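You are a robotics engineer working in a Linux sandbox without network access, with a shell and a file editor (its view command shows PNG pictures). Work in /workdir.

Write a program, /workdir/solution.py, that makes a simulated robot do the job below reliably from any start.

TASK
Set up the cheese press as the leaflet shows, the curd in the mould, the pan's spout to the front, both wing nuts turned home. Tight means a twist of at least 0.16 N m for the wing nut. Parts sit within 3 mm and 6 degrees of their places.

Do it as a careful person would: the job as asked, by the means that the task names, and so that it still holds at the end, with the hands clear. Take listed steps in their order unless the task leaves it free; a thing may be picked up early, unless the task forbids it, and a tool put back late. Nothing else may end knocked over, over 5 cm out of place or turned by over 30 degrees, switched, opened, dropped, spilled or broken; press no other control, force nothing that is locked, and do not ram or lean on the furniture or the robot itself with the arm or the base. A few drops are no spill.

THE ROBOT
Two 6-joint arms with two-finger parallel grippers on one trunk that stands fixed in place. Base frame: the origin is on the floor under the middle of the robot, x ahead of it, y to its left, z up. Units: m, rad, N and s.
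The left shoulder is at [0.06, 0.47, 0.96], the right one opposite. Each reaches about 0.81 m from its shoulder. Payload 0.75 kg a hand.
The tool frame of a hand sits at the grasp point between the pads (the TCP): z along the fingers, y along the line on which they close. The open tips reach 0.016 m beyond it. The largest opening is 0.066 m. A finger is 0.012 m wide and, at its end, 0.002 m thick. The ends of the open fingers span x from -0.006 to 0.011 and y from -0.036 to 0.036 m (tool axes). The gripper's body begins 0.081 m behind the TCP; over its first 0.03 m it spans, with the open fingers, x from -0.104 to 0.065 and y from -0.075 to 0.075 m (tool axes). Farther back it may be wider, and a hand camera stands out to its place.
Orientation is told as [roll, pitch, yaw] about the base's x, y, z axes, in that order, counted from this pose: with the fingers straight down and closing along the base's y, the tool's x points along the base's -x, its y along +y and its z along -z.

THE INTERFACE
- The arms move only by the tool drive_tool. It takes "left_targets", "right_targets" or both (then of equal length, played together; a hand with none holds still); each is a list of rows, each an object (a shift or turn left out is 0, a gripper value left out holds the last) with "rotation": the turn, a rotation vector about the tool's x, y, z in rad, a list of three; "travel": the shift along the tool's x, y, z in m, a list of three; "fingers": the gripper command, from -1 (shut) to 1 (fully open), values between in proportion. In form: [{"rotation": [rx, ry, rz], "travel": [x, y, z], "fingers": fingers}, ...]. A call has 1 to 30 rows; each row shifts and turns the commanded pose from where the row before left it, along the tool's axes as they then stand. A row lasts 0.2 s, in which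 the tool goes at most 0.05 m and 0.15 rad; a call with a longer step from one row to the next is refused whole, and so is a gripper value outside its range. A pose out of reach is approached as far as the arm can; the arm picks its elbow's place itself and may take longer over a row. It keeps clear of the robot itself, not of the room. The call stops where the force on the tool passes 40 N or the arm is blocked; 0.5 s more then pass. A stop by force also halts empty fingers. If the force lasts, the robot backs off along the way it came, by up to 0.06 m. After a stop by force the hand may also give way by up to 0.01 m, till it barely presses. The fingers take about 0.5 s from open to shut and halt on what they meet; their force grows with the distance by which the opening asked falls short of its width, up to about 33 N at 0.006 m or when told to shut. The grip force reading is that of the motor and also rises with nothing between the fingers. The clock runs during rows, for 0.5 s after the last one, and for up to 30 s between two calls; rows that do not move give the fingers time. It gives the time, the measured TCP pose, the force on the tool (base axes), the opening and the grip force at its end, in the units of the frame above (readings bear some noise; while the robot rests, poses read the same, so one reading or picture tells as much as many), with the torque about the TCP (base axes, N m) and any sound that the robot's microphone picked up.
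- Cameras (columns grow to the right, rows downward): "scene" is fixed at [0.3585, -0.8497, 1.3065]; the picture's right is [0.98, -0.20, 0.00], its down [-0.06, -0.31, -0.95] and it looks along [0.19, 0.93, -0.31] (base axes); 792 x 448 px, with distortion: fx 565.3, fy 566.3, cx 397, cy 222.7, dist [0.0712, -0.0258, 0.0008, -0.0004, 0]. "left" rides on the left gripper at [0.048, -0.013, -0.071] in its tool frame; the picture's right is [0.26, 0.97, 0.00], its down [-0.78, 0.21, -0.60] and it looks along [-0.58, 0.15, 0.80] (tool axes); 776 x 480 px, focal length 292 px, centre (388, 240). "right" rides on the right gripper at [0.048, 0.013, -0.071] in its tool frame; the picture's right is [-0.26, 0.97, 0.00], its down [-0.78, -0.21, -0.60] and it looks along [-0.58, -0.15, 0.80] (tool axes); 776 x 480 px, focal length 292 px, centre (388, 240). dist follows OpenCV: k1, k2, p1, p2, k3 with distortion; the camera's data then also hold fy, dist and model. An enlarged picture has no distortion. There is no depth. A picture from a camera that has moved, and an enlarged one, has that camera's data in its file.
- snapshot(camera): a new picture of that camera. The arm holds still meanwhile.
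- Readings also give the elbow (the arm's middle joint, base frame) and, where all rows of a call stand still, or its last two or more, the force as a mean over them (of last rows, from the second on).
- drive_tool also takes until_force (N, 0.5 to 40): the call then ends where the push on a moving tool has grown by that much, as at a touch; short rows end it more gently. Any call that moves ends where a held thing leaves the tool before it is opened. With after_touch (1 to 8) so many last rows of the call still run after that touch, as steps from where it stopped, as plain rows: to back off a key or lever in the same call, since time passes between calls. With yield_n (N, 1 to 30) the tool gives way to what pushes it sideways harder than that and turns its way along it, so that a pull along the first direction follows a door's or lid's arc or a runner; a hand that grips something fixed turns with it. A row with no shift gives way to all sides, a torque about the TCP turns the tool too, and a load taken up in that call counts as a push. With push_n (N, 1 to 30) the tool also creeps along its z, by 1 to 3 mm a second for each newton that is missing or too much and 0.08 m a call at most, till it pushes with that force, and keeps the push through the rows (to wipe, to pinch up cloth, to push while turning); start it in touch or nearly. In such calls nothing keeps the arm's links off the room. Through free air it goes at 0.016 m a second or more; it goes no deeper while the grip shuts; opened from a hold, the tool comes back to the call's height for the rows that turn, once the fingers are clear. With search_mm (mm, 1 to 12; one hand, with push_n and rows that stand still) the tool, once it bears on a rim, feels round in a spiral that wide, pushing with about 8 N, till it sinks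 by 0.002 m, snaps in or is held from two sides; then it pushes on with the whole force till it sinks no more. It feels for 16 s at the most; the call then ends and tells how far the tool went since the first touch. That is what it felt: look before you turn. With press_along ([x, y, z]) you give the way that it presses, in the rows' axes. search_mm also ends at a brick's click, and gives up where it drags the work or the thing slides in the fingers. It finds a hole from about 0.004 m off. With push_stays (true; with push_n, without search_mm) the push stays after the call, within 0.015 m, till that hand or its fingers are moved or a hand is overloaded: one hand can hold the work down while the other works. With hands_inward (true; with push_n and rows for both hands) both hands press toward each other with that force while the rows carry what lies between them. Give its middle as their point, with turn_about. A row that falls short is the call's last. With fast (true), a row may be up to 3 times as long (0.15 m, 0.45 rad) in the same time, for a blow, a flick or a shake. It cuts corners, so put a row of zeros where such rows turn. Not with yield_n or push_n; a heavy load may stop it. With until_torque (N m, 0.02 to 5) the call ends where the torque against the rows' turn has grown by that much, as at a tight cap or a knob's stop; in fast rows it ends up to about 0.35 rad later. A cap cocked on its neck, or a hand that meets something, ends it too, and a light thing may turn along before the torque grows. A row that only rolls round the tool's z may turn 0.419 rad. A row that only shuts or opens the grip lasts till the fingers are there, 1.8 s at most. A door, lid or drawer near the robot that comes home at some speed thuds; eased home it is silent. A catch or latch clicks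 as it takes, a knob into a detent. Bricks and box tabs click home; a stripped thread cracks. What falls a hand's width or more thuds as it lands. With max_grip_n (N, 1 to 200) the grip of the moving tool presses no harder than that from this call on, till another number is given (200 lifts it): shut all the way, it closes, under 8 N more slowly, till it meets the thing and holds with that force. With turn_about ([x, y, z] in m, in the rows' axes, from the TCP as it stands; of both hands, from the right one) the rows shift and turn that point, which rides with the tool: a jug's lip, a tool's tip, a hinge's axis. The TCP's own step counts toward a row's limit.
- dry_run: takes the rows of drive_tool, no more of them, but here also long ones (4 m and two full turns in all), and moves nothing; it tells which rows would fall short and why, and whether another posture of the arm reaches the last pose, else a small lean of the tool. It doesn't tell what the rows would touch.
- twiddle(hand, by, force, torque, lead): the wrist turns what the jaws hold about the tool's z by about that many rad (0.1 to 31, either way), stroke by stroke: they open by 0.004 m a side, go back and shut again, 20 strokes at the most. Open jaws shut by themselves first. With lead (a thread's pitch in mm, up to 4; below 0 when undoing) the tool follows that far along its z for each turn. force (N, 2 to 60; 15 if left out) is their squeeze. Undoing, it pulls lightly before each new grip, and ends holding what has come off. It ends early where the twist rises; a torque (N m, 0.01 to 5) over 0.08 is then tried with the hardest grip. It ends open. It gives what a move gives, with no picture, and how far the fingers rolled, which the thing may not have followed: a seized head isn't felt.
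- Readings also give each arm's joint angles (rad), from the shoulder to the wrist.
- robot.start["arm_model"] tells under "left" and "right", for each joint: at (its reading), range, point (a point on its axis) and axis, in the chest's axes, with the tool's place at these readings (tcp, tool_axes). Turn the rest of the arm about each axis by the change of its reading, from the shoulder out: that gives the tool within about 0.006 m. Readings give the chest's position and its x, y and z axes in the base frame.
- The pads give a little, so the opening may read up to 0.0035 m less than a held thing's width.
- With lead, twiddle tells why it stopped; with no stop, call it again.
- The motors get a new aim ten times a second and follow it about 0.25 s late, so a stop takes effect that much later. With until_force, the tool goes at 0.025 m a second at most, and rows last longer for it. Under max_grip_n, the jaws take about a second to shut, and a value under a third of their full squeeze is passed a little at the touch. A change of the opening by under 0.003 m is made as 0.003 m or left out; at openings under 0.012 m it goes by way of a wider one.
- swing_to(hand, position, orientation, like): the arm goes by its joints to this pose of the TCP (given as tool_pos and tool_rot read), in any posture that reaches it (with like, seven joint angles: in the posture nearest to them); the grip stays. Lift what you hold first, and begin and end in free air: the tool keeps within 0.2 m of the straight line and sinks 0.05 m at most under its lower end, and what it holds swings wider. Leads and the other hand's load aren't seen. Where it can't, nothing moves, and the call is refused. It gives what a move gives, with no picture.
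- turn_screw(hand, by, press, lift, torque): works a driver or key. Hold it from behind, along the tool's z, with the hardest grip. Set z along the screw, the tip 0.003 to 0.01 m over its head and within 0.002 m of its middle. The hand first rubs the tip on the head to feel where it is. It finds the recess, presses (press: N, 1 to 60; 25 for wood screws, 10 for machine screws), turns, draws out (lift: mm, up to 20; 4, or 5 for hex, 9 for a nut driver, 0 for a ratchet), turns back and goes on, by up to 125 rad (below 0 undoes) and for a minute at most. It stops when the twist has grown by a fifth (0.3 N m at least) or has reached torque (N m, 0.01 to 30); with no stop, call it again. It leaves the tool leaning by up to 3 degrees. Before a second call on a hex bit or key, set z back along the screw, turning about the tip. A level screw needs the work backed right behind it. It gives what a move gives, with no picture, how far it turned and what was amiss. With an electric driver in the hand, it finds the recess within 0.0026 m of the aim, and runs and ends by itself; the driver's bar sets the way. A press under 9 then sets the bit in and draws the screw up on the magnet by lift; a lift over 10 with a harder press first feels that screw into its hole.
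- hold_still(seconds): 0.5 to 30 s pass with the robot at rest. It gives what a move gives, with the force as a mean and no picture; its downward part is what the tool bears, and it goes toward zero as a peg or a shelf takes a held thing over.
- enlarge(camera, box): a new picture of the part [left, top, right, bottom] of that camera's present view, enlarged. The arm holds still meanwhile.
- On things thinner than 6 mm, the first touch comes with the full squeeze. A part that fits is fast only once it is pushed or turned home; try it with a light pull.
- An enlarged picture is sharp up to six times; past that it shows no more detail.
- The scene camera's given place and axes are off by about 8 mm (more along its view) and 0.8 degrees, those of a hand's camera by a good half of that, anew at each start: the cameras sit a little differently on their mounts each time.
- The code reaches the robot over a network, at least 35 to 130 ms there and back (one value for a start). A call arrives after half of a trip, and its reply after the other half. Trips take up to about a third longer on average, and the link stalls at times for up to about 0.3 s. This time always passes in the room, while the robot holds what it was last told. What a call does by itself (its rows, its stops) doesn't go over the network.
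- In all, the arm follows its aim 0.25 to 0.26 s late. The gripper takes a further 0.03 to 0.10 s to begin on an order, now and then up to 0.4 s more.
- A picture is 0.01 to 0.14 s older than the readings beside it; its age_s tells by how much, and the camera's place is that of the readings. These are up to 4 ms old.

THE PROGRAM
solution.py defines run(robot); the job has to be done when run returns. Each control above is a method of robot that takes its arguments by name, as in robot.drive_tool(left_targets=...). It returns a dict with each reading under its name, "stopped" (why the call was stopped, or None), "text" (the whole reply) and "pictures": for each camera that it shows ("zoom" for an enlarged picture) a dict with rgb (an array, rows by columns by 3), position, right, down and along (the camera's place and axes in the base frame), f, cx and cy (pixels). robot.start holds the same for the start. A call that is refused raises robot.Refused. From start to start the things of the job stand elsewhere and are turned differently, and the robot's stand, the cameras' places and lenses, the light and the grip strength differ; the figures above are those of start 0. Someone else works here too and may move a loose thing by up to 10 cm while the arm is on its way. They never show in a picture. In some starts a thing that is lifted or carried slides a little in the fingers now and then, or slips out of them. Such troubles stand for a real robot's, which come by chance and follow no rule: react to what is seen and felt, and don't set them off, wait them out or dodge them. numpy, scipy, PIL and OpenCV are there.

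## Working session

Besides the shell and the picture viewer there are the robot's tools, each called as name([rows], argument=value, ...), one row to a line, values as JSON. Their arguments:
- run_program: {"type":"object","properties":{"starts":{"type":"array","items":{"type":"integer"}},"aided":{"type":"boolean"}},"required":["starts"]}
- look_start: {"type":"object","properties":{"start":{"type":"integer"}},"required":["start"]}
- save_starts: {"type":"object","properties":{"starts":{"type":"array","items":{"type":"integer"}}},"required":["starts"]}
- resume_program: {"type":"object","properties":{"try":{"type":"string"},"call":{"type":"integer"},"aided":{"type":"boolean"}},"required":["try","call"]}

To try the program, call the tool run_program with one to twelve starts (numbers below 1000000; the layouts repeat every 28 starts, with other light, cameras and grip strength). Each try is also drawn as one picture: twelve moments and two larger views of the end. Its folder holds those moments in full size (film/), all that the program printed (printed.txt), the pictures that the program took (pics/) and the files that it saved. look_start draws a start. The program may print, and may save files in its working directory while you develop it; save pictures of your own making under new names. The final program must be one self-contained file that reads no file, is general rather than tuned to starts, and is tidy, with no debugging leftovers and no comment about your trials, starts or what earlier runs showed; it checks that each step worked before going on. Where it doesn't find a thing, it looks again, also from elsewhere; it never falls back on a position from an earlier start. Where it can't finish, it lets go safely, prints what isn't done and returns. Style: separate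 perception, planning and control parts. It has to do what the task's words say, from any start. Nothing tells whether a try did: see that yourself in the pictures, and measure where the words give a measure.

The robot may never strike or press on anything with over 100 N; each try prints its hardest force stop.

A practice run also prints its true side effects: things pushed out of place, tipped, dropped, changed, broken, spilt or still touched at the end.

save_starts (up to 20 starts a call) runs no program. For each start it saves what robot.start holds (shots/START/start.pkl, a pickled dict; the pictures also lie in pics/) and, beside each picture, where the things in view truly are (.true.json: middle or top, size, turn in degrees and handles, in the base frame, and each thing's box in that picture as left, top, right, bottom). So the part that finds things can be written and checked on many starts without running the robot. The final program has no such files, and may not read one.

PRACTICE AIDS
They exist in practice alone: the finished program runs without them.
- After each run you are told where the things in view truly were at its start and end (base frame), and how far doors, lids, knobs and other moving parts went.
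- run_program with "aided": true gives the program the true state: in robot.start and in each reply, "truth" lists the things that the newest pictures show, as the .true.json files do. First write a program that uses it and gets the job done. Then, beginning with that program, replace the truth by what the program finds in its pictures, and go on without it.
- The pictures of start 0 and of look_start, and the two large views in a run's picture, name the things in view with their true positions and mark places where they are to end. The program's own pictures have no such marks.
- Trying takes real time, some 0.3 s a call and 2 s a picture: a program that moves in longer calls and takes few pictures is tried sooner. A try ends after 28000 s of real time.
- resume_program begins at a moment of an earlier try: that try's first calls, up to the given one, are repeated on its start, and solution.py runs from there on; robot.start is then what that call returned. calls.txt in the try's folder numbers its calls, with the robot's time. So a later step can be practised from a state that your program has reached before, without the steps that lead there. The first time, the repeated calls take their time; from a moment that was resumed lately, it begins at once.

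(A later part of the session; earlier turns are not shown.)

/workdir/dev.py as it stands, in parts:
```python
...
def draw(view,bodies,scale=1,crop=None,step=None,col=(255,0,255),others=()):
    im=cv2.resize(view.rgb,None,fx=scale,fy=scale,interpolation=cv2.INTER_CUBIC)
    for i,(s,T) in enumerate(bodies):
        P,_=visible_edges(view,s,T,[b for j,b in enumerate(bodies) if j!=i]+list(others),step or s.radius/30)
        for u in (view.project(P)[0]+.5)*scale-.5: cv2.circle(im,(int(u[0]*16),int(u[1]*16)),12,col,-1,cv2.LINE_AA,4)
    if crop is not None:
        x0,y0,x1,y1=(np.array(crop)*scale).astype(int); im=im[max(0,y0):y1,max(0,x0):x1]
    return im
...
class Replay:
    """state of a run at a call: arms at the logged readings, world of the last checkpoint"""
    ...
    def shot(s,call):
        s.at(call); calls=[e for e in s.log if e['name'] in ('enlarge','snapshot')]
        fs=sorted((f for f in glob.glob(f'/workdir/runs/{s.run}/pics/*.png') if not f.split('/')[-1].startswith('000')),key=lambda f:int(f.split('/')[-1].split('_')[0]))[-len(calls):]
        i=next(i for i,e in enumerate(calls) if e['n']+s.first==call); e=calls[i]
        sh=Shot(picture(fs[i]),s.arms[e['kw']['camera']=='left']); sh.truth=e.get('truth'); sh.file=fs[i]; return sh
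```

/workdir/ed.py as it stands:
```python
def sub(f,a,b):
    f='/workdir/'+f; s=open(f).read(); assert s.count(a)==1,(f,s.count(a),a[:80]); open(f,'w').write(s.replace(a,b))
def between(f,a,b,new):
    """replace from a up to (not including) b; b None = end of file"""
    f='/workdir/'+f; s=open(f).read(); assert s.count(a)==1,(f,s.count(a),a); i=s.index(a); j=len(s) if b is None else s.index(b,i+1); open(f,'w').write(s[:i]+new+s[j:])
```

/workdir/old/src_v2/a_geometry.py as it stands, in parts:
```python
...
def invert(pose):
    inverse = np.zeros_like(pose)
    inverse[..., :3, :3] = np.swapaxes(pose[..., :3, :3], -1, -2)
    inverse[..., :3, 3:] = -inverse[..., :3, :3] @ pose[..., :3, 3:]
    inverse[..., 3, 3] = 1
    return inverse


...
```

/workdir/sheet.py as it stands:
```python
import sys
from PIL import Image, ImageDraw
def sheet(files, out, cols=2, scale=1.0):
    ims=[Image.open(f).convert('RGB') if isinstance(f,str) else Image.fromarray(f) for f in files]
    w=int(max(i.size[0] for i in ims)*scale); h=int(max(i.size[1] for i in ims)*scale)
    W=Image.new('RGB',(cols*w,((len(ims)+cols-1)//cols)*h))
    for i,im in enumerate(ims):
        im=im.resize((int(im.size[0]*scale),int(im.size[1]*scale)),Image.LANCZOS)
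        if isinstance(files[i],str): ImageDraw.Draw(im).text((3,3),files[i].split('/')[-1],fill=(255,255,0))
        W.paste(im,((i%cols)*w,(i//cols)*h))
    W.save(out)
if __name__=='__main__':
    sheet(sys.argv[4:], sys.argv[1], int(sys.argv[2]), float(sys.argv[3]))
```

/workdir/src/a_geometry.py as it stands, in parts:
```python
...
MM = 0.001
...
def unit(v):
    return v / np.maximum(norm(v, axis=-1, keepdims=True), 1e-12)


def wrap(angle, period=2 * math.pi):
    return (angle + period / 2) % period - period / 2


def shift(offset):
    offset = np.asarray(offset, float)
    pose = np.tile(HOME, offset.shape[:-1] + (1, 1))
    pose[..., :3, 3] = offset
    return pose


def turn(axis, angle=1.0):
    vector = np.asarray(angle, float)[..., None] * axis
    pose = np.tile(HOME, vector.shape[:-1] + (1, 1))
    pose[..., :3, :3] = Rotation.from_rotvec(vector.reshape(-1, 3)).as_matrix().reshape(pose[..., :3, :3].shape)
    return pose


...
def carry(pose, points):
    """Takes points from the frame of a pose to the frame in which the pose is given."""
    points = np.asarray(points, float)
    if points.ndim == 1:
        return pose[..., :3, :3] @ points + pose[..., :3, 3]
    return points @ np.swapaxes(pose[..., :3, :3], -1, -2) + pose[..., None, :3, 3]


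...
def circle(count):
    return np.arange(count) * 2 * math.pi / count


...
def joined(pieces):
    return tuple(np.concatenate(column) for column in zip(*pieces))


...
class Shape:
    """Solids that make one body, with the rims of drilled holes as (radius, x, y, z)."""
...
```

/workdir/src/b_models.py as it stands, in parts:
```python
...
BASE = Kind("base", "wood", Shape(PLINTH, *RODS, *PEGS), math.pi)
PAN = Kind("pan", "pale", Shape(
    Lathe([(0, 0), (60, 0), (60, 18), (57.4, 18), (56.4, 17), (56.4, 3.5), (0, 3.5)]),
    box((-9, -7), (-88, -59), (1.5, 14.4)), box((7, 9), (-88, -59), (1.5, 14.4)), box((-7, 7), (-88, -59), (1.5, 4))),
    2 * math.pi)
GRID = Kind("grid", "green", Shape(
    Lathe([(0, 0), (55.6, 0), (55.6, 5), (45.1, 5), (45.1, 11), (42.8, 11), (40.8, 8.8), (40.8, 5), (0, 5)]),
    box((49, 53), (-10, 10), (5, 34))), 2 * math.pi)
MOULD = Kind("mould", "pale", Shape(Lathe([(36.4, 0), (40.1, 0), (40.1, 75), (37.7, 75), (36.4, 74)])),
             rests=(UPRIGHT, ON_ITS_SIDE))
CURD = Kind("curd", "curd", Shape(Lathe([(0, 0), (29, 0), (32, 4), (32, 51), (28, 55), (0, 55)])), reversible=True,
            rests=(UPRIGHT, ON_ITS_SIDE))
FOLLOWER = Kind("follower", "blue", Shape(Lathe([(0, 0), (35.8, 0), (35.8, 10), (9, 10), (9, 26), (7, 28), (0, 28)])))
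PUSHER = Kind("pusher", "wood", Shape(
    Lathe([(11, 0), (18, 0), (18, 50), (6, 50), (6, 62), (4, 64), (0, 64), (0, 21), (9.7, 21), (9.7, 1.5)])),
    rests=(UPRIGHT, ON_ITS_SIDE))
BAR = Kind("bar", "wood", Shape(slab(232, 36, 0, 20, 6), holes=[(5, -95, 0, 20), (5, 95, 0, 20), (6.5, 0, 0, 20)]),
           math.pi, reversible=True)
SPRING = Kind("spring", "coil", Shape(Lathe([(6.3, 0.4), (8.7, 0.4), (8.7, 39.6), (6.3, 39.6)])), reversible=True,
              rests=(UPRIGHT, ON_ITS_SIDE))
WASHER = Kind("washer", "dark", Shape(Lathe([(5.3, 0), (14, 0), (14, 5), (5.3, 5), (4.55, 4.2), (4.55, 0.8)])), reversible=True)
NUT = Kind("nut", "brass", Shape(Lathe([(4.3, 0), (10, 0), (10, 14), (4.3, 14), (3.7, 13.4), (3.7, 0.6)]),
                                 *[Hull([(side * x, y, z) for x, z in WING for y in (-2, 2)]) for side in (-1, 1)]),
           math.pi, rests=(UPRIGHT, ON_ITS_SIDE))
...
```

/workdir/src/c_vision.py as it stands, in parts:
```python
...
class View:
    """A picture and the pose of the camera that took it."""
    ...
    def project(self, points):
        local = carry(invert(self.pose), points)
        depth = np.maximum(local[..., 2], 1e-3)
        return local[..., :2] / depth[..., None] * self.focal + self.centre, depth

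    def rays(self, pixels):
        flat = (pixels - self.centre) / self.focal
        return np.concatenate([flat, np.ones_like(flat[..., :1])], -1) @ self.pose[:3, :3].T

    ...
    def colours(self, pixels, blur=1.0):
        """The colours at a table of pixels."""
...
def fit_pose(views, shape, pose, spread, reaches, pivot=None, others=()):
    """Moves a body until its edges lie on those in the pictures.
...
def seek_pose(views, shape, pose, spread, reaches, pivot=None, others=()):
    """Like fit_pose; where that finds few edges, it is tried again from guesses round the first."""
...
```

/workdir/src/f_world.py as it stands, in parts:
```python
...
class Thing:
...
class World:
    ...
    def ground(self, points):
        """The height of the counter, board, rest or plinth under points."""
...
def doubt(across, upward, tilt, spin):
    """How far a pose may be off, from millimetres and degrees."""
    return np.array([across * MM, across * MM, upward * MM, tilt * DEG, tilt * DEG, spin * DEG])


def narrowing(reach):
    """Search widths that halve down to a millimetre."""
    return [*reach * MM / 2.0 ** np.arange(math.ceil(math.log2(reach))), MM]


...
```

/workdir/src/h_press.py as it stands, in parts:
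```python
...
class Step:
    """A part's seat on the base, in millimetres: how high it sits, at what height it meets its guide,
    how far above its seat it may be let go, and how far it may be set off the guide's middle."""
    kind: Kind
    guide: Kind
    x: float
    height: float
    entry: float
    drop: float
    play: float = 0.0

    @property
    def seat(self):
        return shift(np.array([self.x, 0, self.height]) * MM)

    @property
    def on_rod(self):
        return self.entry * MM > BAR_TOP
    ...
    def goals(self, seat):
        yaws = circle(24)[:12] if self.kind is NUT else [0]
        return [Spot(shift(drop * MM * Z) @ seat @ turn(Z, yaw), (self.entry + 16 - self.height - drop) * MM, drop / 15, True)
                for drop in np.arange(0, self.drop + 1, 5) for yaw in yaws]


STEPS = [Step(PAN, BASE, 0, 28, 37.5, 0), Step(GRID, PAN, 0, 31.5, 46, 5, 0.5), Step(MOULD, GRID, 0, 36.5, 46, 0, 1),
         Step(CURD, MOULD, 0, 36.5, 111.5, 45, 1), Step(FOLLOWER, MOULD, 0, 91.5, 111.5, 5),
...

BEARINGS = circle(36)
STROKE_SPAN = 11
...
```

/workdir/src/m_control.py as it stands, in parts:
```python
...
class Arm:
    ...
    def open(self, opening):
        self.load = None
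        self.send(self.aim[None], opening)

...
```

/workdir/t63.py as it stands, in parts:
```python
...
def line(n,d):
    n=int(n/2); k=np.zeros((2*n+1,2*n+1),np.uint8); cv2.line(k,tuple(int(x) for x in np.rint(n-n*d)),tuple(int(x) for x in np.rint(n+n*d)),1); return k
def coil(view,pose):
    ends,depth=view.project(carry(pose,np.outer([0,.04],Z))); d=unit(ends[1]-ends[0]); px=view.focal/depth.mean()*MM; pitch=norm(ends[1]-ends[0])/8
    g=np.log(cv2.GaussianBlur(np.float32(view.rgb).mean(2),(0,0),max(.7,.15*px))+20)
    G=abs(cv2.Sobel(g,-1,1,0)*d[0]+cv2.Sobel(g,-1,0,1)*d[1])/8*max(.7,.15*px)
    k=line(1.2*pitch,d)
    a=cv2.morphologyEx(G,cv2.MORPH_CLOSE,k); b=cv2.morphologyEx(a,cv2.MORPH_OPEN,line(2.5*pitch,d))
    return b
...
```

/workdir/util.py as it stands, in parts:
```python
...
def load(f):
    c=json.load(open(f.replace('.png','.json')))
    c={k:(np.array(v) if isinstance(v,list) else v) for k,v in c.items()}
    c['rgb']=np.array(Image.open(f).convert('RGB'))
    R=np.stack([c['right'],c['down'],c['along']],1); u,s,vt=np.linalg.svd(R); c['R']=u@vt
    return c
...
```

```bash
cd /workdir; python3 - <<'E'
from ed import sub, between
sub('src/h_press.py','''how far above its seat it may be let go, and how far it may be set off the guide's middle."""''','''between what heights over its seat it is let go, and how far it may be set off the guide's middle."""''')
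sub('src/h_press.py','    drop: float\n','    drops: tuple\n')
sub('src/h_press.py','for drop in np.arange(0, self.drop + 1, 5) for yaw in yaws]','for drop in range(self.drops[0], self.drops[1] + 1, 5) for yaw in yaws]')
between('src/h_press.py','STEPS = [','BEARINGS = circle(36)','''STEPS = [Step(PAN, BASE, 0, 28, 37.5, (0, 0)), Step(GRID, PAN, 0, 31.5, 46, (0, 5), 0.5),
         Step(MOULD, GRID, 0, 36.5, 46, (0, 0), 1), Step(CURD, MOULD, 0, 36.5, 111.5, (38, 48), 1),
         Step(FOLLOWER, MOULD, 0, 91.5, 111.5, (0, 5)), Step(PUSHER, FOLLOWER, 0, 101.5, 119.5, (0, 5)),
         Step(BAR, BASE, 0, 151.5, 235, (0, 30)),
         *[Step(kind, BASE, x, height, 235, (0, drop)) for kind, height, drop in
           ((SPRING, 171.5, 25), (WASHER, 211.5, 10), (NUT, 226, 0)) for x in (-95, 95)]]

''')
E
cat ed.py; grep -n "\.drop" src/*.py; sed -n '120,230p' src/h_press.py; sed -n 48,60p src/h_press.py
```

```text
def sub(f,a,b):
    f='/workdir/'+f; s=open(f).read(); assert s.count(a)==1,(f,s.count(a),a[:80]); open(f,'w').write(s.replace(a,b))
def between(f,a,b,new):
    """replace from a up to (not including) b; b None = end of file"""
    f='/workdir/'+f; s=open(f).read(); assert s.count(a)==1,(f,s.count(a),a); i=s.index(a); j=len(s) if b is None else s.index(b,i+1); open(f,'w').write(s[:i]+new+s[j:])
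src/h_press.py:47:                for drop in range(self.drops[0], self.drops[1] + 1, 5) for yaw in yaws]
        costs.append((visit_strain(arm, goal, tools, world.height) + taking[family[chosen]]).min(1))
    return np.min(costs, 0)


def circle_of(kind):
    return turn(Z, circle(12)) if kind is NUT or not kind.period else symmetries(kind)[:round(2 * math.pi / kind.period)]


def base_gap(world, poses, things):
    """How far the plinth stays from the counter's edge, the backdrop and some things."""
    rim = carry(poses, PLINTH_RIM)
    flat = rim.reshape(-1, 3)
    things = [thing for thing in things if norm(thing.centre - place_of(world.base.pose)) < thing.kind.shape.radius + 0.3]
    gaps = [flat[:, 0] - world.front + 0.022, world.room_behind(flat)] + [thing.distance(flat) for thing in things]
    return np.min(gaps, 0).reshape(rim.shape[:-1]).min(-1)


def misplacement(poses, goal):
    """How far poses of the base are from a goal; turns count much, as they are best made while there is room."""
    ends = np.outer([-0.16, 0.16], X)
    return np.sqrt(np.square(carry(poses, ends) - carry(goal, ends)).sum(-1).mean(-1))


def plan_workplace(world, arms):
    """The pose of the base between the boards at which the steps are easiest, counting the way there."""
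    base = world.base
    dx, dy, yaw = combinations(np.arange(-12, 2) * 0.02, np.arange(-5, 6) * 0.02, np.arange(-6, 7) * 15 * DEG)
    poses = shift(place_of(base.pose) + np.stack([dx, dy, 0 * dx], 1)) @ turn(Z, heading(base.pose) + yaw)
    stay = (dx == 0) & (dy == 0) & (yaw == 0)
    poses = poses[stay | (base_gap(world, poses, world.all(BOARD)) > 0.022)]
    way = misplacement(poses, base.pose)
    costs = 2 * (way > 0.005) + 25 * way
    for step in STEPS[-2:]:
        costs += 3 * np.min([stroke_strains(arm, poses @ step.seat).min((1, 2)) for arm in arms], 0).clip(0, 20)
    best = np.argsort(costs)[:300]
    poses, costs = poses[best], costs[best]
    for step in STEPS:
        costs += step_costs(world, arms, step, world.all(step.kind)[-(step.x > 0)], poses).clip(0, 60)
    return poses[costs.argmin()]


def swept_by_base(start, goal):
    """Room that the plinth may need on its way."""
    return [(PLINTH_ROOM, start @ nudge(share * difference(start, goal))) for share in np.linspace(0, 1, 6)]


DRAG_INERTIA = 0.12 ** 2 + ROD_X ** 2
DRAG_LAG, ROD_OPENING = 6 * MM, 36 * MM


@functools.cache
def rod_grips(rod):
    """Tool poses at the foot of a rod that the hand gets to without touching the base."""
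    tools = np.array([grip.tool for z in (55, 70) for grip in pinches(0, 0, z, 7.6, 6, leans=LEANS[abs(LEANS) < 1.4])])
    tools = (shift(rod * X) @ turn(Z, circle(24))[:, None] @ tools).reshape(-1, 4, 4)
    probe, ways = hand_probe(ROD_OPENING), visit_tools(Spot(HOME, 0), tools, 2)[:, :3]
    model = World(0.0)
    model.things = [Thing(BASE, HOME)]
    gaps = Room(model, []).distance(carry(ways, probe.points))
    return tools[(0.7 * gaps > probe.margins(probe.points)).all((1, 2))]


def dragged(pose, rod, travels):
    """The poses through which the base slides when it is pulled by a rod."""
    poses = [np.tile(pose, (len(travels), 1, 1))]
    for _ in range(8):
        point, step = carry(poses[-1], rod * X), travels / 8
        spin = np.cross(point - place_of(poses[-1]), step)[:, 2] / DRAG_INERTIA
        poses.append(shift(point + step) @ turn(Z, spin) @ shift(-point) @ poses[-1])
    return np.stack(poses, 1)


@dataclass
class Pull:
    """An arm's grip on a rod, given in the frame of the base, and the way that it pulls."""
    arm: "Arm"
    rod: float
    grip: np.ndarray
    travel: np.ndarray


def plan_pull(world, arms, goal):
    """The pull that brings the base nearest to a goal; None if none helps."""
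    base, spot, probe = world.base, Spot(world.base.pose, 0), hand_probe(ROD_OPENING)
    others, before = [thing for thing in world.things if thing is not base], Room(world, arms)
    bearing, length = combinations(circle(36), [0.012, 0.02, 0.03, 0.045, 0.06, 0.08, 0.1])
    travels, options = turn(Z, bearing)[:, :3, 0] * length[:, None], []
    for rod in (-ROD_X, ROD_X):
        poses = dragged(base.pose, rod, travels)
        gaps = base_gap(world, poses, others)
        safe = (gaps >= np.minimum(gaps[:, :1], 0.006 + 0.1 * length[:, None]) - MM).all(1)
        options += [(left, rod, travel, end) for left, travel, end in
                    zip(misplacement(poses[safe, -1], goal), travels[safe], poses[safe, -1])]
    for left, rod, travel, end in sorted(options, key=lambda option: option[0])[:60]:
        if left > misplacement(base.pose, goal) - 0.003:
            break
        tools = shift([0 * travel, travel])[:, None] @ base.pose @ rod_grips(rod)
        costs = np.array([visit_strain(arm, spot, tools, world.height).max(0) for arm in arms]) + 30 * rod_grips(rod)[:, 2, 3]
        after = Room(world.with_pose(base, end), arms)
        for rank in np.argsort(costs, None)[:min(15, np.isfinite(costs).sum())]:
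            side, index = np.unravel_index(rank, costs.shape)
            first, last = postures = arms[side].posture(visit_tools(spot, tools[:, index], 2)[:, :3])
            if (np.isfinite(strain_along(postures[:, 2])) and before.crowding(arms[side], first, probe).max() < 0.8
                    and after.crowding(arms[side], last, probe).max() < 0.8):
                return Pull(arms[side], rod, rod_grips(rod)[index], travel)
    return None


STEPS = [Step(PAN, BASE, 0, 28, 37.5, (0, 0)), Step(GRID, PAN, 0, 31.5, 46, (0, 5), 0.5),
         Step(MOULD, GRID, 0, 36.5, 46, (0, 0), 1), Step(CURD, MOULD, 0, 36.5, 111.5, (38, 48), 1),
         Step(FOLLOWER, MOULD, 0, 91.5, 111.5, (0, 5)), Step(PUSHER, FOLLOWER, 0, 101.5, 119.5, (0, 5)),
         Step(BAR, BASE, 0, 151.5, 235, (0, 30)),
         *[Step(kind, BASE, x, height, 235, (0, drop)) for kind, height, drop in
           ((SPRING, 171.5, 25), (WASHER, 211.5, 10), (NUT, 226, 0)) for x in (-95, 95)]]

BEARINGS = circle(36)
STROKE_SPAN = 11
STROKE_LEANS = np.array([-75, -60, -45, -30, 15, 30, 45, 55, 65, 75, 85]) * DEG
STROKE_OPENING = 0.062
```

```bash
cd /workdir; for s in 1 3 5 6; do echo == $s; python3 lg.py 032_start$s 0 2000 -a 2>/dev/null| awk '/fit step7/{f=1} f{print; n++} n>13{exit}' | cut -c1-120; done
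```

```text
== 1
#417 t700 r1319 fit step7:spring
#417 t700 r1325 plan_transfer -> [<right lean 19 az 44 at [498 -133 924] c0.0> <right lean 20 az 39 at [363 -146 923] c0
#417 t700 r1325 take spring[498 -133 944] t0 <right lean 19 az 44 at [498 -133 924] c0.0>
  f140 t spring .32 -1.4 -0.8 -0.3 | -0 0 -12
  f141 t spring .36 -0.1 0.0 -0.1 | -0 0 -0
#427 t723 r1359 settle 4 [-1.7 -1.15 -1.77]
#428 t724 r1360 shut -> 16.5 F [7.5 6.1 0 ]
#429 t726 r1367 plan_transfer -> [<right lean 19 az 52 at [346 -178 923] c0.0> <left lean 59 az -37 at [346 -178 923] c0
#429 t726 r1367 put_down <right lean 19 az 52 at [346 -178 923] c0.0>
#435 t739 r1389 settle 4 [-0.33 -0.18 0.65]
  f142 t spring .41 -1.0 -0.4 -0.3 | -0 0 9
#439 t744 r1402 plan_transfer -> [<left lean 59 az -43 at [345 -178 924] c0.3> <left lean 59 az -29 at [375 137 1086] c0
#439 t744 r1402 take spring[345 -178 944] t0 <left lean 59 az -43 at [345 -178 924] c0.3>
  f143 t spring .26 0.9 1.2 -0.0 | -0 0 -0
== 3
#361 t606 r1124 fit step7:spring
#361 t606 r1124 plan_transfer -> [<right lean 59 az 89 at [577 -229 926] c0.4> <right lean 59 az 58 at [369 73 1086] c0.
#361 t606 r1124 take spring[577 -228 946] t0 <right lean 59 az 89 at [577 -229 926] c0.4>
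  f115 t spring .26 0.5 -0.1 -0.1 | 0 -0 0
#365 t616 r1136 !! take Lost the spring was lost from sight
#365 t616 r1136 find_again spring[577 -228 946] t0
#372 t633 r1161 fit step7:spring
#372 t633 r1162 plan_transfer -> [<right lean 60 az 89 at [578 -228 927] c0.7> <right lean 59 az 58 at [369 73 1086] c0.
#372 t633 r1162 take spring[577 -228 947] t1 <right lean 60 az 89 at [578 -228 927] c0.7>
  f116 t spring .25 -0.4 0.0 -0.1 | 0 0 0
#375 t640 r1175 !! take Lost the spring was lost from sight
#375 t640 r1175 find_again spring[577 -228 947] t1
#382 t658 r1206 fit step7:spring
#382 t658 r1207 plan_transfer -> [<right lean 60 az 89 at [577 -229 926] c0.7> <right lean 59 az 58 at [369 73 1086] c0.
== 5
#345 t542 r1087 fit step7:spring
#345 t542 r1087 plan_transfer -> [<left lean 30 az -60 at [355 -51 915] c0.2> <left lean 30 az -39 at [409 244 1084] c0.
#345 t542 r1087 take spring[355 -51 935] t0 <left lean 30 az -60 at [355 -51 915] c0.2>
  f123 t spring .32 0.3 -0.3 0.2 | -0 -0 0
  f124 t spring .34 -0.1 -0.1 -0.0 | -0 -0 0
#355 t561 r1113 settle 4 [0.94 1.06 0.73]
#356 t562 r1115 shut -> 16.6 F [0 0.8 0.1]
#357 t563 r1117 plan_transfer -> [<left lean 30 az -39 at [409 244 1084] c0.1 FINAL>] 0s
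#357 t563 r1117 run left spring off [-52.7 -293.7 -139.3]
  f125 s press .50 -0.2 0.5 0.1 | -0 0 -1
#365 t582 r1157 settle 3 [-0.25 0.32 -0.43]
  f126 s press .49 -0.0 -0.0 0.0 | -0 0 -0
#366 t582 r1159 HOVER [-0.3 0.4] TRUE (2 1) z241 t1 y4
#370 t590 r1172 check_seat left spring off [0 0 0]
== 6
#354 t584 r1207 fit step7:spring
#354 t584 r1209 plan_transfer -> [<right lean 30 az 30 at [586 -186 927] c0.0> <right lean 30 az 53 at [394 -87 928] c0.
#354 t584 r1209 take spring[586 -186 947] t0 <right lean 30 az 30 at [586 -186 927] c0.0>
  f141 t spring .30 0.4 -0.9 -0.3 | -0 -0 -0
  f142 t spring .32 -0.1 0.2 -0.3 | -0 -0 -0
#361 t601 r1230 settle 1 [-0.28 0.16 -0.24]
#362 t602 r1232 shut -> 16.5 F [-5.9 -2.3 0.4]
#363 t604 r1237 plan_transfer -> [<right lean 30 az 44 at [383 -76 928] c0.0> <left lean 50 az -30 at [383 -76 928] c0.0
#363 t604 r1237 put_down <right lean 30 az 44 at [383 -76 928] c0.0>
#366 t610 r1248 settle 2 [-0.34 0.29 0.68]
  f143 t spring .29 -0.3 0.1 -0.2 | 0 0 -0
#370 t615 r1258 !! put_down Lost the spring was lost from sight
#370 t615 r1258 find_again spring[383 -76 948] t0
#385 t657 r1328 fit144 spring v2 sup 0.33 d [0.08 -1.87 -2.11] [-4.7 -4.5 -0 ]
```

```bash
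cd /workdir; python3 sheet.py o.png 3 0.6 runs/032_start1/fit140.jpg runs/032_start1/fit143.jpg runs/032_start3/fit115.jpg runs/032_start5/fit123.jpg runs/032_start6/fit143.jpg runs/032_start6/fit141.jpg; for s in 1 3 5 6 7 8 10; do echo $s: $(grep -E "fit[0-9]+ (thing|on_guide) spring" runs/032_start$s/log.txt | sed -E 's/.* (t|o)[a-z_]+ spring v[0-9] sup 0(\S+).*/\1\2/' | head -24); done
```

```text
1: t.32 t.36 t.41 t.26 t.31 t.41 o.36 o.27 o.28 o.25 o.39 o.31 o.35 o.29 o.33 o.30 o.44 o.45 o.43 o.34 o.32 o.22 o.16 o.17
3: t.26 t.25 t.28 t.26 t.28 t.29
5: t.32 t.34 o.31 o.26 o.25 o.25 o.26 o.21 o.22 o.25 o.29 o.26 o.31 o.32 o.30 t.23 t.26 t.27 t.29 t.30 t.27
6: t.30 t.32 t.29 t.18 t.23 t.26 t.16 t.21
7: t.48 t.40 t.50 t.29 t.32 t.43 o.42 o.35 o.32 o.38 o.31 o.34 o.32 o.35 o.46 o.38 o.32 o.33 o.45 t.38 t.39 o.36 o.34 o.30
8: t.20 t.30 t.33 o.37 o.35 o.21 o.21 o.17 o.25 o.36 o.33 o.32 o.32 o.30 o.20 o.35 t.49 t.47 t.51 t.35 t.38 o.36 o.32 o.29
10: t.28 t.30 t.33 t.34 o.28 o.29 o.23 o.26 o.27 o.31 o.28 o.32 o.30 o.27 o.31 o.38 o.29 o.36 o.35 o.26 o.21 o.20 o.18 o.29
```

View /workdir/o.png

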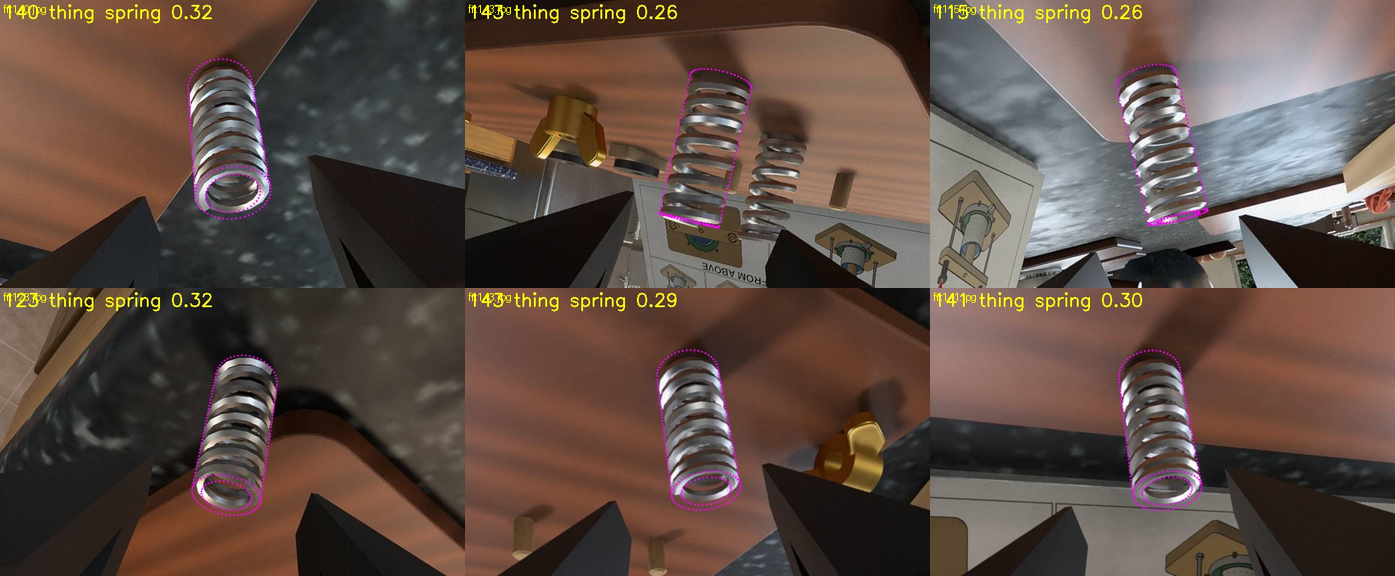

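```bash
cd /workdir; grep -il "helix\|Coil" t*.py old/src_1500/*.py; head -c 1800 t63.py; echo; echo ------; head -c 1500 t64.py; cat src/e_search.py
```

```text
t49.py
t58.py
t59.py
t60.py
t63.py
t64.py
old/src_1500/b_models.py
old/src_1500/c_vision.py
old/src_1500/e_search.py
from dev import *
C=pickle.load(open('/tmp/springs.pkl','rb'))
def mk(c):
    v=View(c[3],c[4]); v.blockers=[(fingers_shape(c[6]),c[5])]; return v
def line(n,d):
    n=int(n/2); k=np.zeros((2*n+1,2*n+1),np.uint8); cv2.line(k,tuple(int(x) for x in np.rint(n-n*d)),tuple(int(x) for x in np.rint(n+n*d)),1); return k
def coil(view,pose):
    ends,depth=view.project(carry(pose,np.outer([0,.04],Z))); d=unit(ends[1]-ends[0]); px=view.focal/depth.mean()*MM; pitch=norm(ends[1]-ends[0])/8
    g=np.log(cv2.GaussianBlur(np.float32(view.rgb).mean(2),(0,0),max(.7,.15*px))+20)
    G=abs(cv2.Sobel(g,-1,1,0)*d[0]+cv2.Sobel(g,-1,0,1)*d[1])/8*max(.7,.15*px)
    k=line(1.2*pitch,d)
    a=cv2.morphologyEx(G,cv2.MORPH_CLOSE,k); b=cv2.morphologyEx(a,cv2.MORPH_OPEN,line(2.5*pitch,d))
    return b
if __name__=='__main__':
    ims=[]
    for c in C[::7][:16]:
        v=mk(c); t=c[7]; pose=shift(t['centre'])@shift([0,0,-.02])
        b=coil(v,pose); im=np.uint8(np.clip(b/(b+.06)*300,0,255))
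        ims+=[v.rgb,np.dstack([im]*3)]
        print(c[:3],t['tilt'],end='; ')
    sheet(ims,'/tmp/a.jpg',6,0.38)

------
from t63 import *
def filt(v,pose):
    b=coil(v,pose); w=View(dict(rgb=np.dstack([np.uint8(255*b**2/(b**2+.1**2))]*3),f=v.focal,cx=v.centre[0]+.5,cy=v.centre[1]+.5),v.pose); w.blockers=v.blockers; return w
SH=Shape(Lathe([(0,0),(8.9,0),(8.9,40),(0,40)]))
rng=np.random.default_rng(0); ims=[]
for c in C:
    if c[2]!='thing' or c[7]['tilt']>3: continue
    v=mk(c); t=c[7]; pose=shift(t['centre'])@shift([0,0,-.02])
    p0,s0=seek_pose([filt(v,pose)],SH,pose,doubt(4,4,0,0),narrowing(10)); o='%s %d '%(c[0][4:],c[1])+str((place_of(p0)-place_of(pose))*1e3)
    for raw in (1,0):
        R=[]
        for k in range(5):
            g=shift(rng.normal(0,[3,3,.7])*MM)@p0
            p,s=seek_pose([v if raw else filt(v,g)],SPRING.shape if raw else SH,g,doubt(4,1,0,0),narrowing(10)); R.append([*(place_of(p)-place_of(p0))*1e3,s])
        R=np.array(R); o+=' | err %.1f max %.1f sup %.2f'%(np.median(norm(R[:,:3],axis=1)),norm(R[:,:3],axis=1).max(),R[:,3].mean())
    print(o); ims.append(draw(v,[(SH,p0)]))
sheet(ims[:20],'/tmp/a.jpg',5,0.45)


# ---- Finding things: colours say where to look, edges say what is there -----------------

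# The mean and the spread of a material's log brightness, warmth and purple tint.
MATERIALS = {"dark": [(4.0, -0.03, -0.01), (0.35, 0.08, 0.03)], "board": [(4.35, 0.34, 0.07), (0.3, 0.1, 0.035)],
             "wood": [(4.95, 0.25, -0.06), (0.3, 0.06, 0.03)], "brass": [(4.4, 0.52, -0.23), (0.5, 0.13, 0.08)],
             "curd": [(5.2, 0.1, -0.07), (0.25, 0.045, 0.025)], "green": [(4.8, -0.07, -0.45), (0.3, 0.07, 0.1)],
             "blue": [(4.7, -0.45, -0.03), (0.3, 0.09, 0.04)], "pale": [(4.95, 0.01, 0.0), (0.4, 0.06, 0.025)]}


def material_odds(rgb):
    """How likely each pixel shows each material (0 to 255); the picture's greys set its white balance."""
    tone = np.log(cv2.GaussianBlur(np.float32(rgb), (0, 0), 1.3) + 8) @ np.float32([[0, 0.5, 0.5], [1, 0, -1], [0, -0.5, 0.5]])
    for _ in range(2):
        tone[..., 1:] -= np.median(tone[norm(tone[..., 1:], axis=-1) < 0.2][::20, 1:], axis=0)
    odds = np.array([(1 + np.square((tone - mean) / spread) @ np.float32([1 / 8] * 3)) ** -6
                     for mean, spread in np.float32([*MATERIALS.values()])])
    odds = dict(zip(MATERIALS, odds / (odds.sum(0) + 1e-5)))
    grey = np.float32(rgb[..., 1])
    glitter = cv2.GaussianBlur(abs(grey - cv2.GaussianBlur(grey, (0, 0), 2)), (0, 0), 2)
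    odds["coil"] = (odds["pale"] + odds["dark"]) * glitter ** 2 / (glitter ** 2 + 16 ** 2)
    return {material: np.uint8(255 * share) for material, share in odds.items()}


def best_views(shots, point, count):
    """The shots that show a point largest and most from above."""
    shown = [shot for shot in shots if shot.shows(point[None])[0]]
    return sorted(shown, key=lambda shot: -shot.focal * (shot.eye - point)[2] / norm(shot.eye - point) ** 2)[:count]


def stencil(shape, orientation, cell):
    """Weighs a shape's outline from above against a band round it."""
    half = math.ceil(shape.radius / cell) + 6
    spots = (np.indices((2 * half + 1,) * 2).reshape(2, -1).T - half) * cell
    rays = np.insert(spots, 2, -50, axis=1) @ orientation[:3, :3]
    inside = np.float32(np.isfinite(shape.entry(shape.centre + 50 * orientation[2, :3], rays))).reshape(2 * half + 1, -1)
    band = cv2.dilate(inside, np.ones((11, 11))) - cv2.dilate(inside, np.ones((3, 3)))
    return inside / inside.sum() - band / band.sum()


class Survey:
    """What a number of shots agree to show of the workplace."""
    CELL, LOW = 2 * MM, 16 * MM

    def __init__(self, shots, height):
        self.shots, self.height, self.chart = shots, height, Chart(*WORKPLACE, self.CELL)
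        self.odds = [material_odds(shot.rgb) for shot in shots]
        self.levels = {}

    def share(self, material, level=LOW):
        """The share of a material in the views of each spot on a level above the counter."""
        if level not in self.levels:
            votes, total = 0, 0.02
            for shot, odds in zip(self.shots, self.odds):
                pixels, steepness = self.chart.lookup(shot, self.height + level)
                weight = (steepness > 0.4) * steepness ** 4
                votes += weight * np.array([cv2.remap(layer, pixels, None, cv2.INTER_LINEAR) for layer in odds.values()])
                total += weight
            self.levels[level] = dict(zip(self.odds[0], votes / total / 255))
        return self.levels[level][material]

    def guesses(self, kind):
        """Likely poses of a thing by its colour and outline, with their scores."""
        coarse = math.ceil(kind.shape.radius / 0.045)
        for rest in kind.rests:
            stature = np.ptp(carry(rest, kind.shape.corners)[:, 2])
            share = self.share(kind.material)
            if 0.036 < stature < 0.1:
                share = np.minimum(share, self.share(kind.material, round(stature, 2)))
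            share = cv2.blur(share, (coarse, coarse))[::coarse, ::coarse]
            pattern = stencil(kind.shape, rest, coarse * self.CELL)
            period = 2 * math.pi if rest is ON_ITS_SIDE else kind.period
            yaws = np.arange(0, period + 1e-6, min(0.3, 0.012 / kind.shape.radius))
            scores = np.array([cv2.filter2D(share, -1, cv2.warpAffine(
                pattern, cv2.getRotationMatrix2D((len(pattern) // 2,) * 2, yaw / DEG, 1), pattern.shape)) for yaw in yaws])
            best = scores.max(0)
            for row, column in np.argwhere((best == cv2.dilate(best, np.ones((11, 11)))) & (best > 0.08)):
                pose = turn(Z, yaws[scores[:, row, column].argmax()]) @ rest @ shift(-kind.shape.centre)
                foot = self.height - carry(pose, kind.shape.corners)[:, 2].min()
                yield best[row, column], shift([*self.chart.spots[row * coarse, column * coarse], foot]) @ pose
```

```bash
cd /workdir; cat > t70.py <<'E'
from dev import *
import re
def fitcall(run,k):
    for l in open(f'runs/{run}/log.txt'):
        if ' fit%d '%k in l: return int(l[1:].split()[0])
if __name__=='__main__':
  ims=[]
  for run,k in (('032_start1',143),('032_start3',115),('032_start5',124),('032_start6',142)):
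    c=fitcall(run,k); sh=Replay(run,c).shot(c); ims.append(sh.rgb)
  sheet(ims,'o.png',2,1.1)
E
python3 t70.py
```

```text
(no output)
```

View /workdir/o.png

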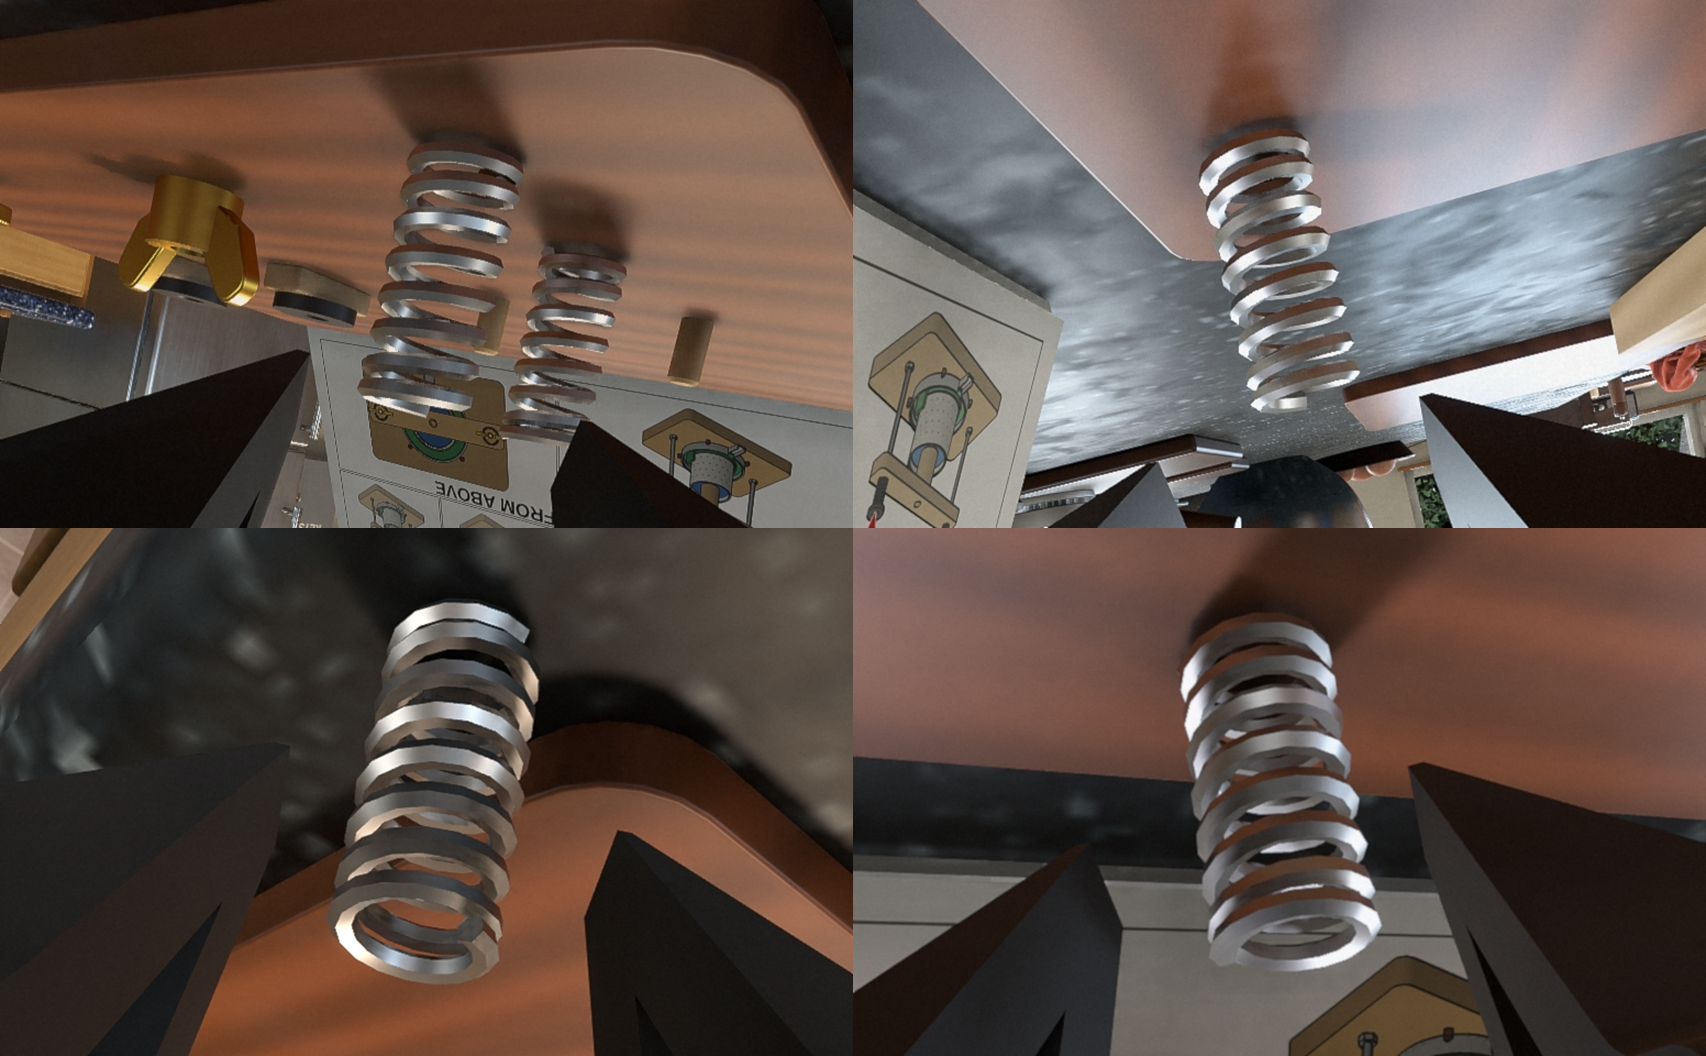

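```bash
cd /workdir; cat > t71.py <<'E'
from dev import *
import dev
from t70 import fitcall
class Coil(Lathe):
    def __init__(self, radius, wire, length, turns, hand=1):
        super().__init__([(radius - wire, 0), (radius + wire, 0), (radius + wire, length), (radius - wire, length)])
        self.radius, self.wire, self.turns, self.pitch, self.hand = radius * MM, wire * MM, turns, (length - 2 * wire) / turns * MM, hand
    def edges(self, _eye, step):
        turns = np.linspace(0, self.turns, 24 * 7)
        outward = turn(Z, self.hand * 2 * math.pi * turns)[:, :3, 0]
        wire = self.radius * outward + np.outer(self.wire + self.pitch * turns, Z)
        ridges = [wire + self.wire * way for way in (outward, -outward, Z, -Z)]
        return joined([((r[1:] + r[:-1]) / 2, unit(np.diff(r, axis=0))) for r in ridges])
    def entry(self, eye, rays):
        middle = ((self.a[:, 1].mean() * Z - eye) @ rays.T) / (rays ** 2).sum(1)
        t = middle + np.arange(-22, 22, 0.4)[:, None] * MM / norm(rays, axis=1)
        x, y, z = (eye + t[..., None] * rays).transpose(2, 0, 1)
        rise = (z - self.wire) / self.pitch
        off = wrap(rise - self.hand * np.arctan2(y, x) / (2 * math.pi), 1)
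        inside = (abs(np.hypot(x, y) - self.radius) + abs(off) * self.pitch < 0.9 * self.wire) & (abs(rise - off - self.turns / 2) < self.turns / 2)
        return np.where(inside, t, np.inf).min(0)
def mk(R=7.5,w=1.4,L=40,N=7,hand=1):
    s=Shape(Coil(R,w,L,N,hand)); s.is_round=False; return s
if __name__=='__main__':
  cases=[]
  for run,k in (('032_start1',143),('032_start3',115),('032_start5',124),('032_start6',142),('032_start1',141),('032_start5',123)):
    c=fitcall(run,k); r=Replay(run,c); sh=r.shot(c)
    g=min((t for t in sh.truth if 'spring' in t['name'] and 'washer' not in t['name']),key=lambda t:norm(sh.project(np.array(t['centre']))[0]-[388,240]))
    pose=shift(g['centre'])@shift([0,0,-.02])
    # calibrated frame differs from truth: use nearest world spring height
    th=Thing(SPRING,pose); th.pose[2,3]=r.world.ground(th.centre)[0]
    p,s=seek_pose([sh],SPRING.shape,th.pose,doubt(8,1,0,0),narrowing(16)); p,s=seek_pose([sh],SPRING.shape,p,doubt(4,1,0,0),narrowing(8))
    cases.append((sh,p))
  pickle.dump([(v.rgb,v.focal,v.centre,v.pose,p) for v,p in cases],open('/tmp/coil.pkl','wb'))
  for hand in (1,-1):
   for N in (6.5,7,7.5,8):
    S=mk(N=N,hand=hand); R=[max((fit_pose([v],S,p@turn(Z,a),doubt(1.5,.5,1,30),narrowing(2)) for a in circle(6)),key=lambda f:f[1]) for v,p in cases]
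    print(hand,N,np.array([s for _,s in R]))
    if (hand,N)==(1,7): sheet([draw(v,[(S,q)]) for (v,_),(q,_) in zip(cases,R)],'o.png',3,.8)
E
time python3 t71.py
```

```text
1 6.5 [0.41 0.34 0.37 0.36 0.39 0.34]
1 7 [0.38 0.39 0.37 0.39 0.45 0.3 ]
1 7.5 [0.33 0.33 0.35 0.38 0.42 0.31]
1 8 [0.28 0.34 0.35 0.36 0.41 0.29]
-1 6.5 [0.24 0.25 0.34 0.29 0.35 0.32]
-1 7 [0.25 0.27 0.32 0.33 0.37 0.3 ]
-1 7.5 [0.28 0.27 0.31 0.31 0.39 0.3 ]
-1 8 [0.26 0.26 0.31 0.32 0.38 0.26]
real	0m26.946s
user	0m46.702s
sys	0m0.812s
```

View /workdir/o.png

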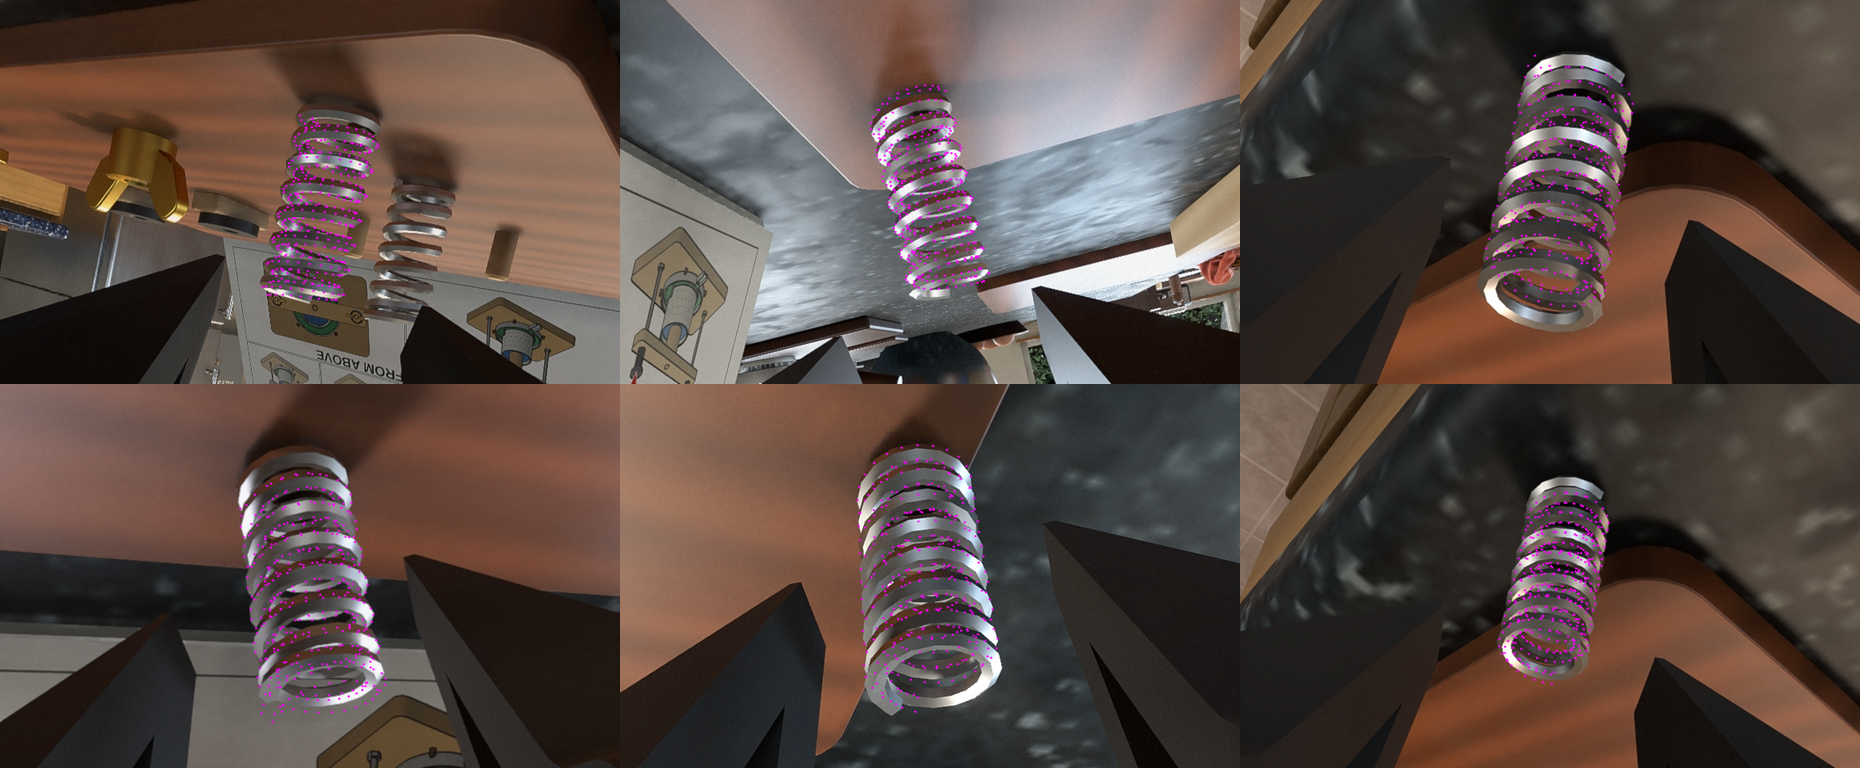

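```bash
cd /workdir; cat > t72.py <<'E'
from dev import *
C=pickle.load(open('/tmp/coil.pkl','rb')); ims=[]
for rgb,f,c,T,p in C[:4]:
    v=View(dict(rgb=rgb,f=f,cx=c[0]+.5,cy=c[1]+.5),T)
    e=carry(invert(p),v.eye); side=unit(np.cross(Z,e)); print(e*1e3)
    x,z=np.meshgrid(np.arange(-12,12,.05),np.arange(44,-4,-.05))
    P=(x[...,None]*side+z[...,None]*Z)*MM
    im=np.uint8(v.colours(v.project(carry(p,P))[0]))
    for k in range(0,41,5): cv2.putText(im,str(k),(0,int((44-k)*20)+5),0,.5,(255,255,0),1); cv2.line(im,(25,int((44-k)*20)),(60,int((44-k)*20)),(255,255,0))
    ims.append(im)
sheet(ims,'o.png',4,1)
E
python3 t72.py
```

```text
[-113.97   84.63   42.59]
[ -14.12 -130.54   55.5 ]
[-54.48  78.84  88.22]
[-90.12 -36.83  82.08]
```

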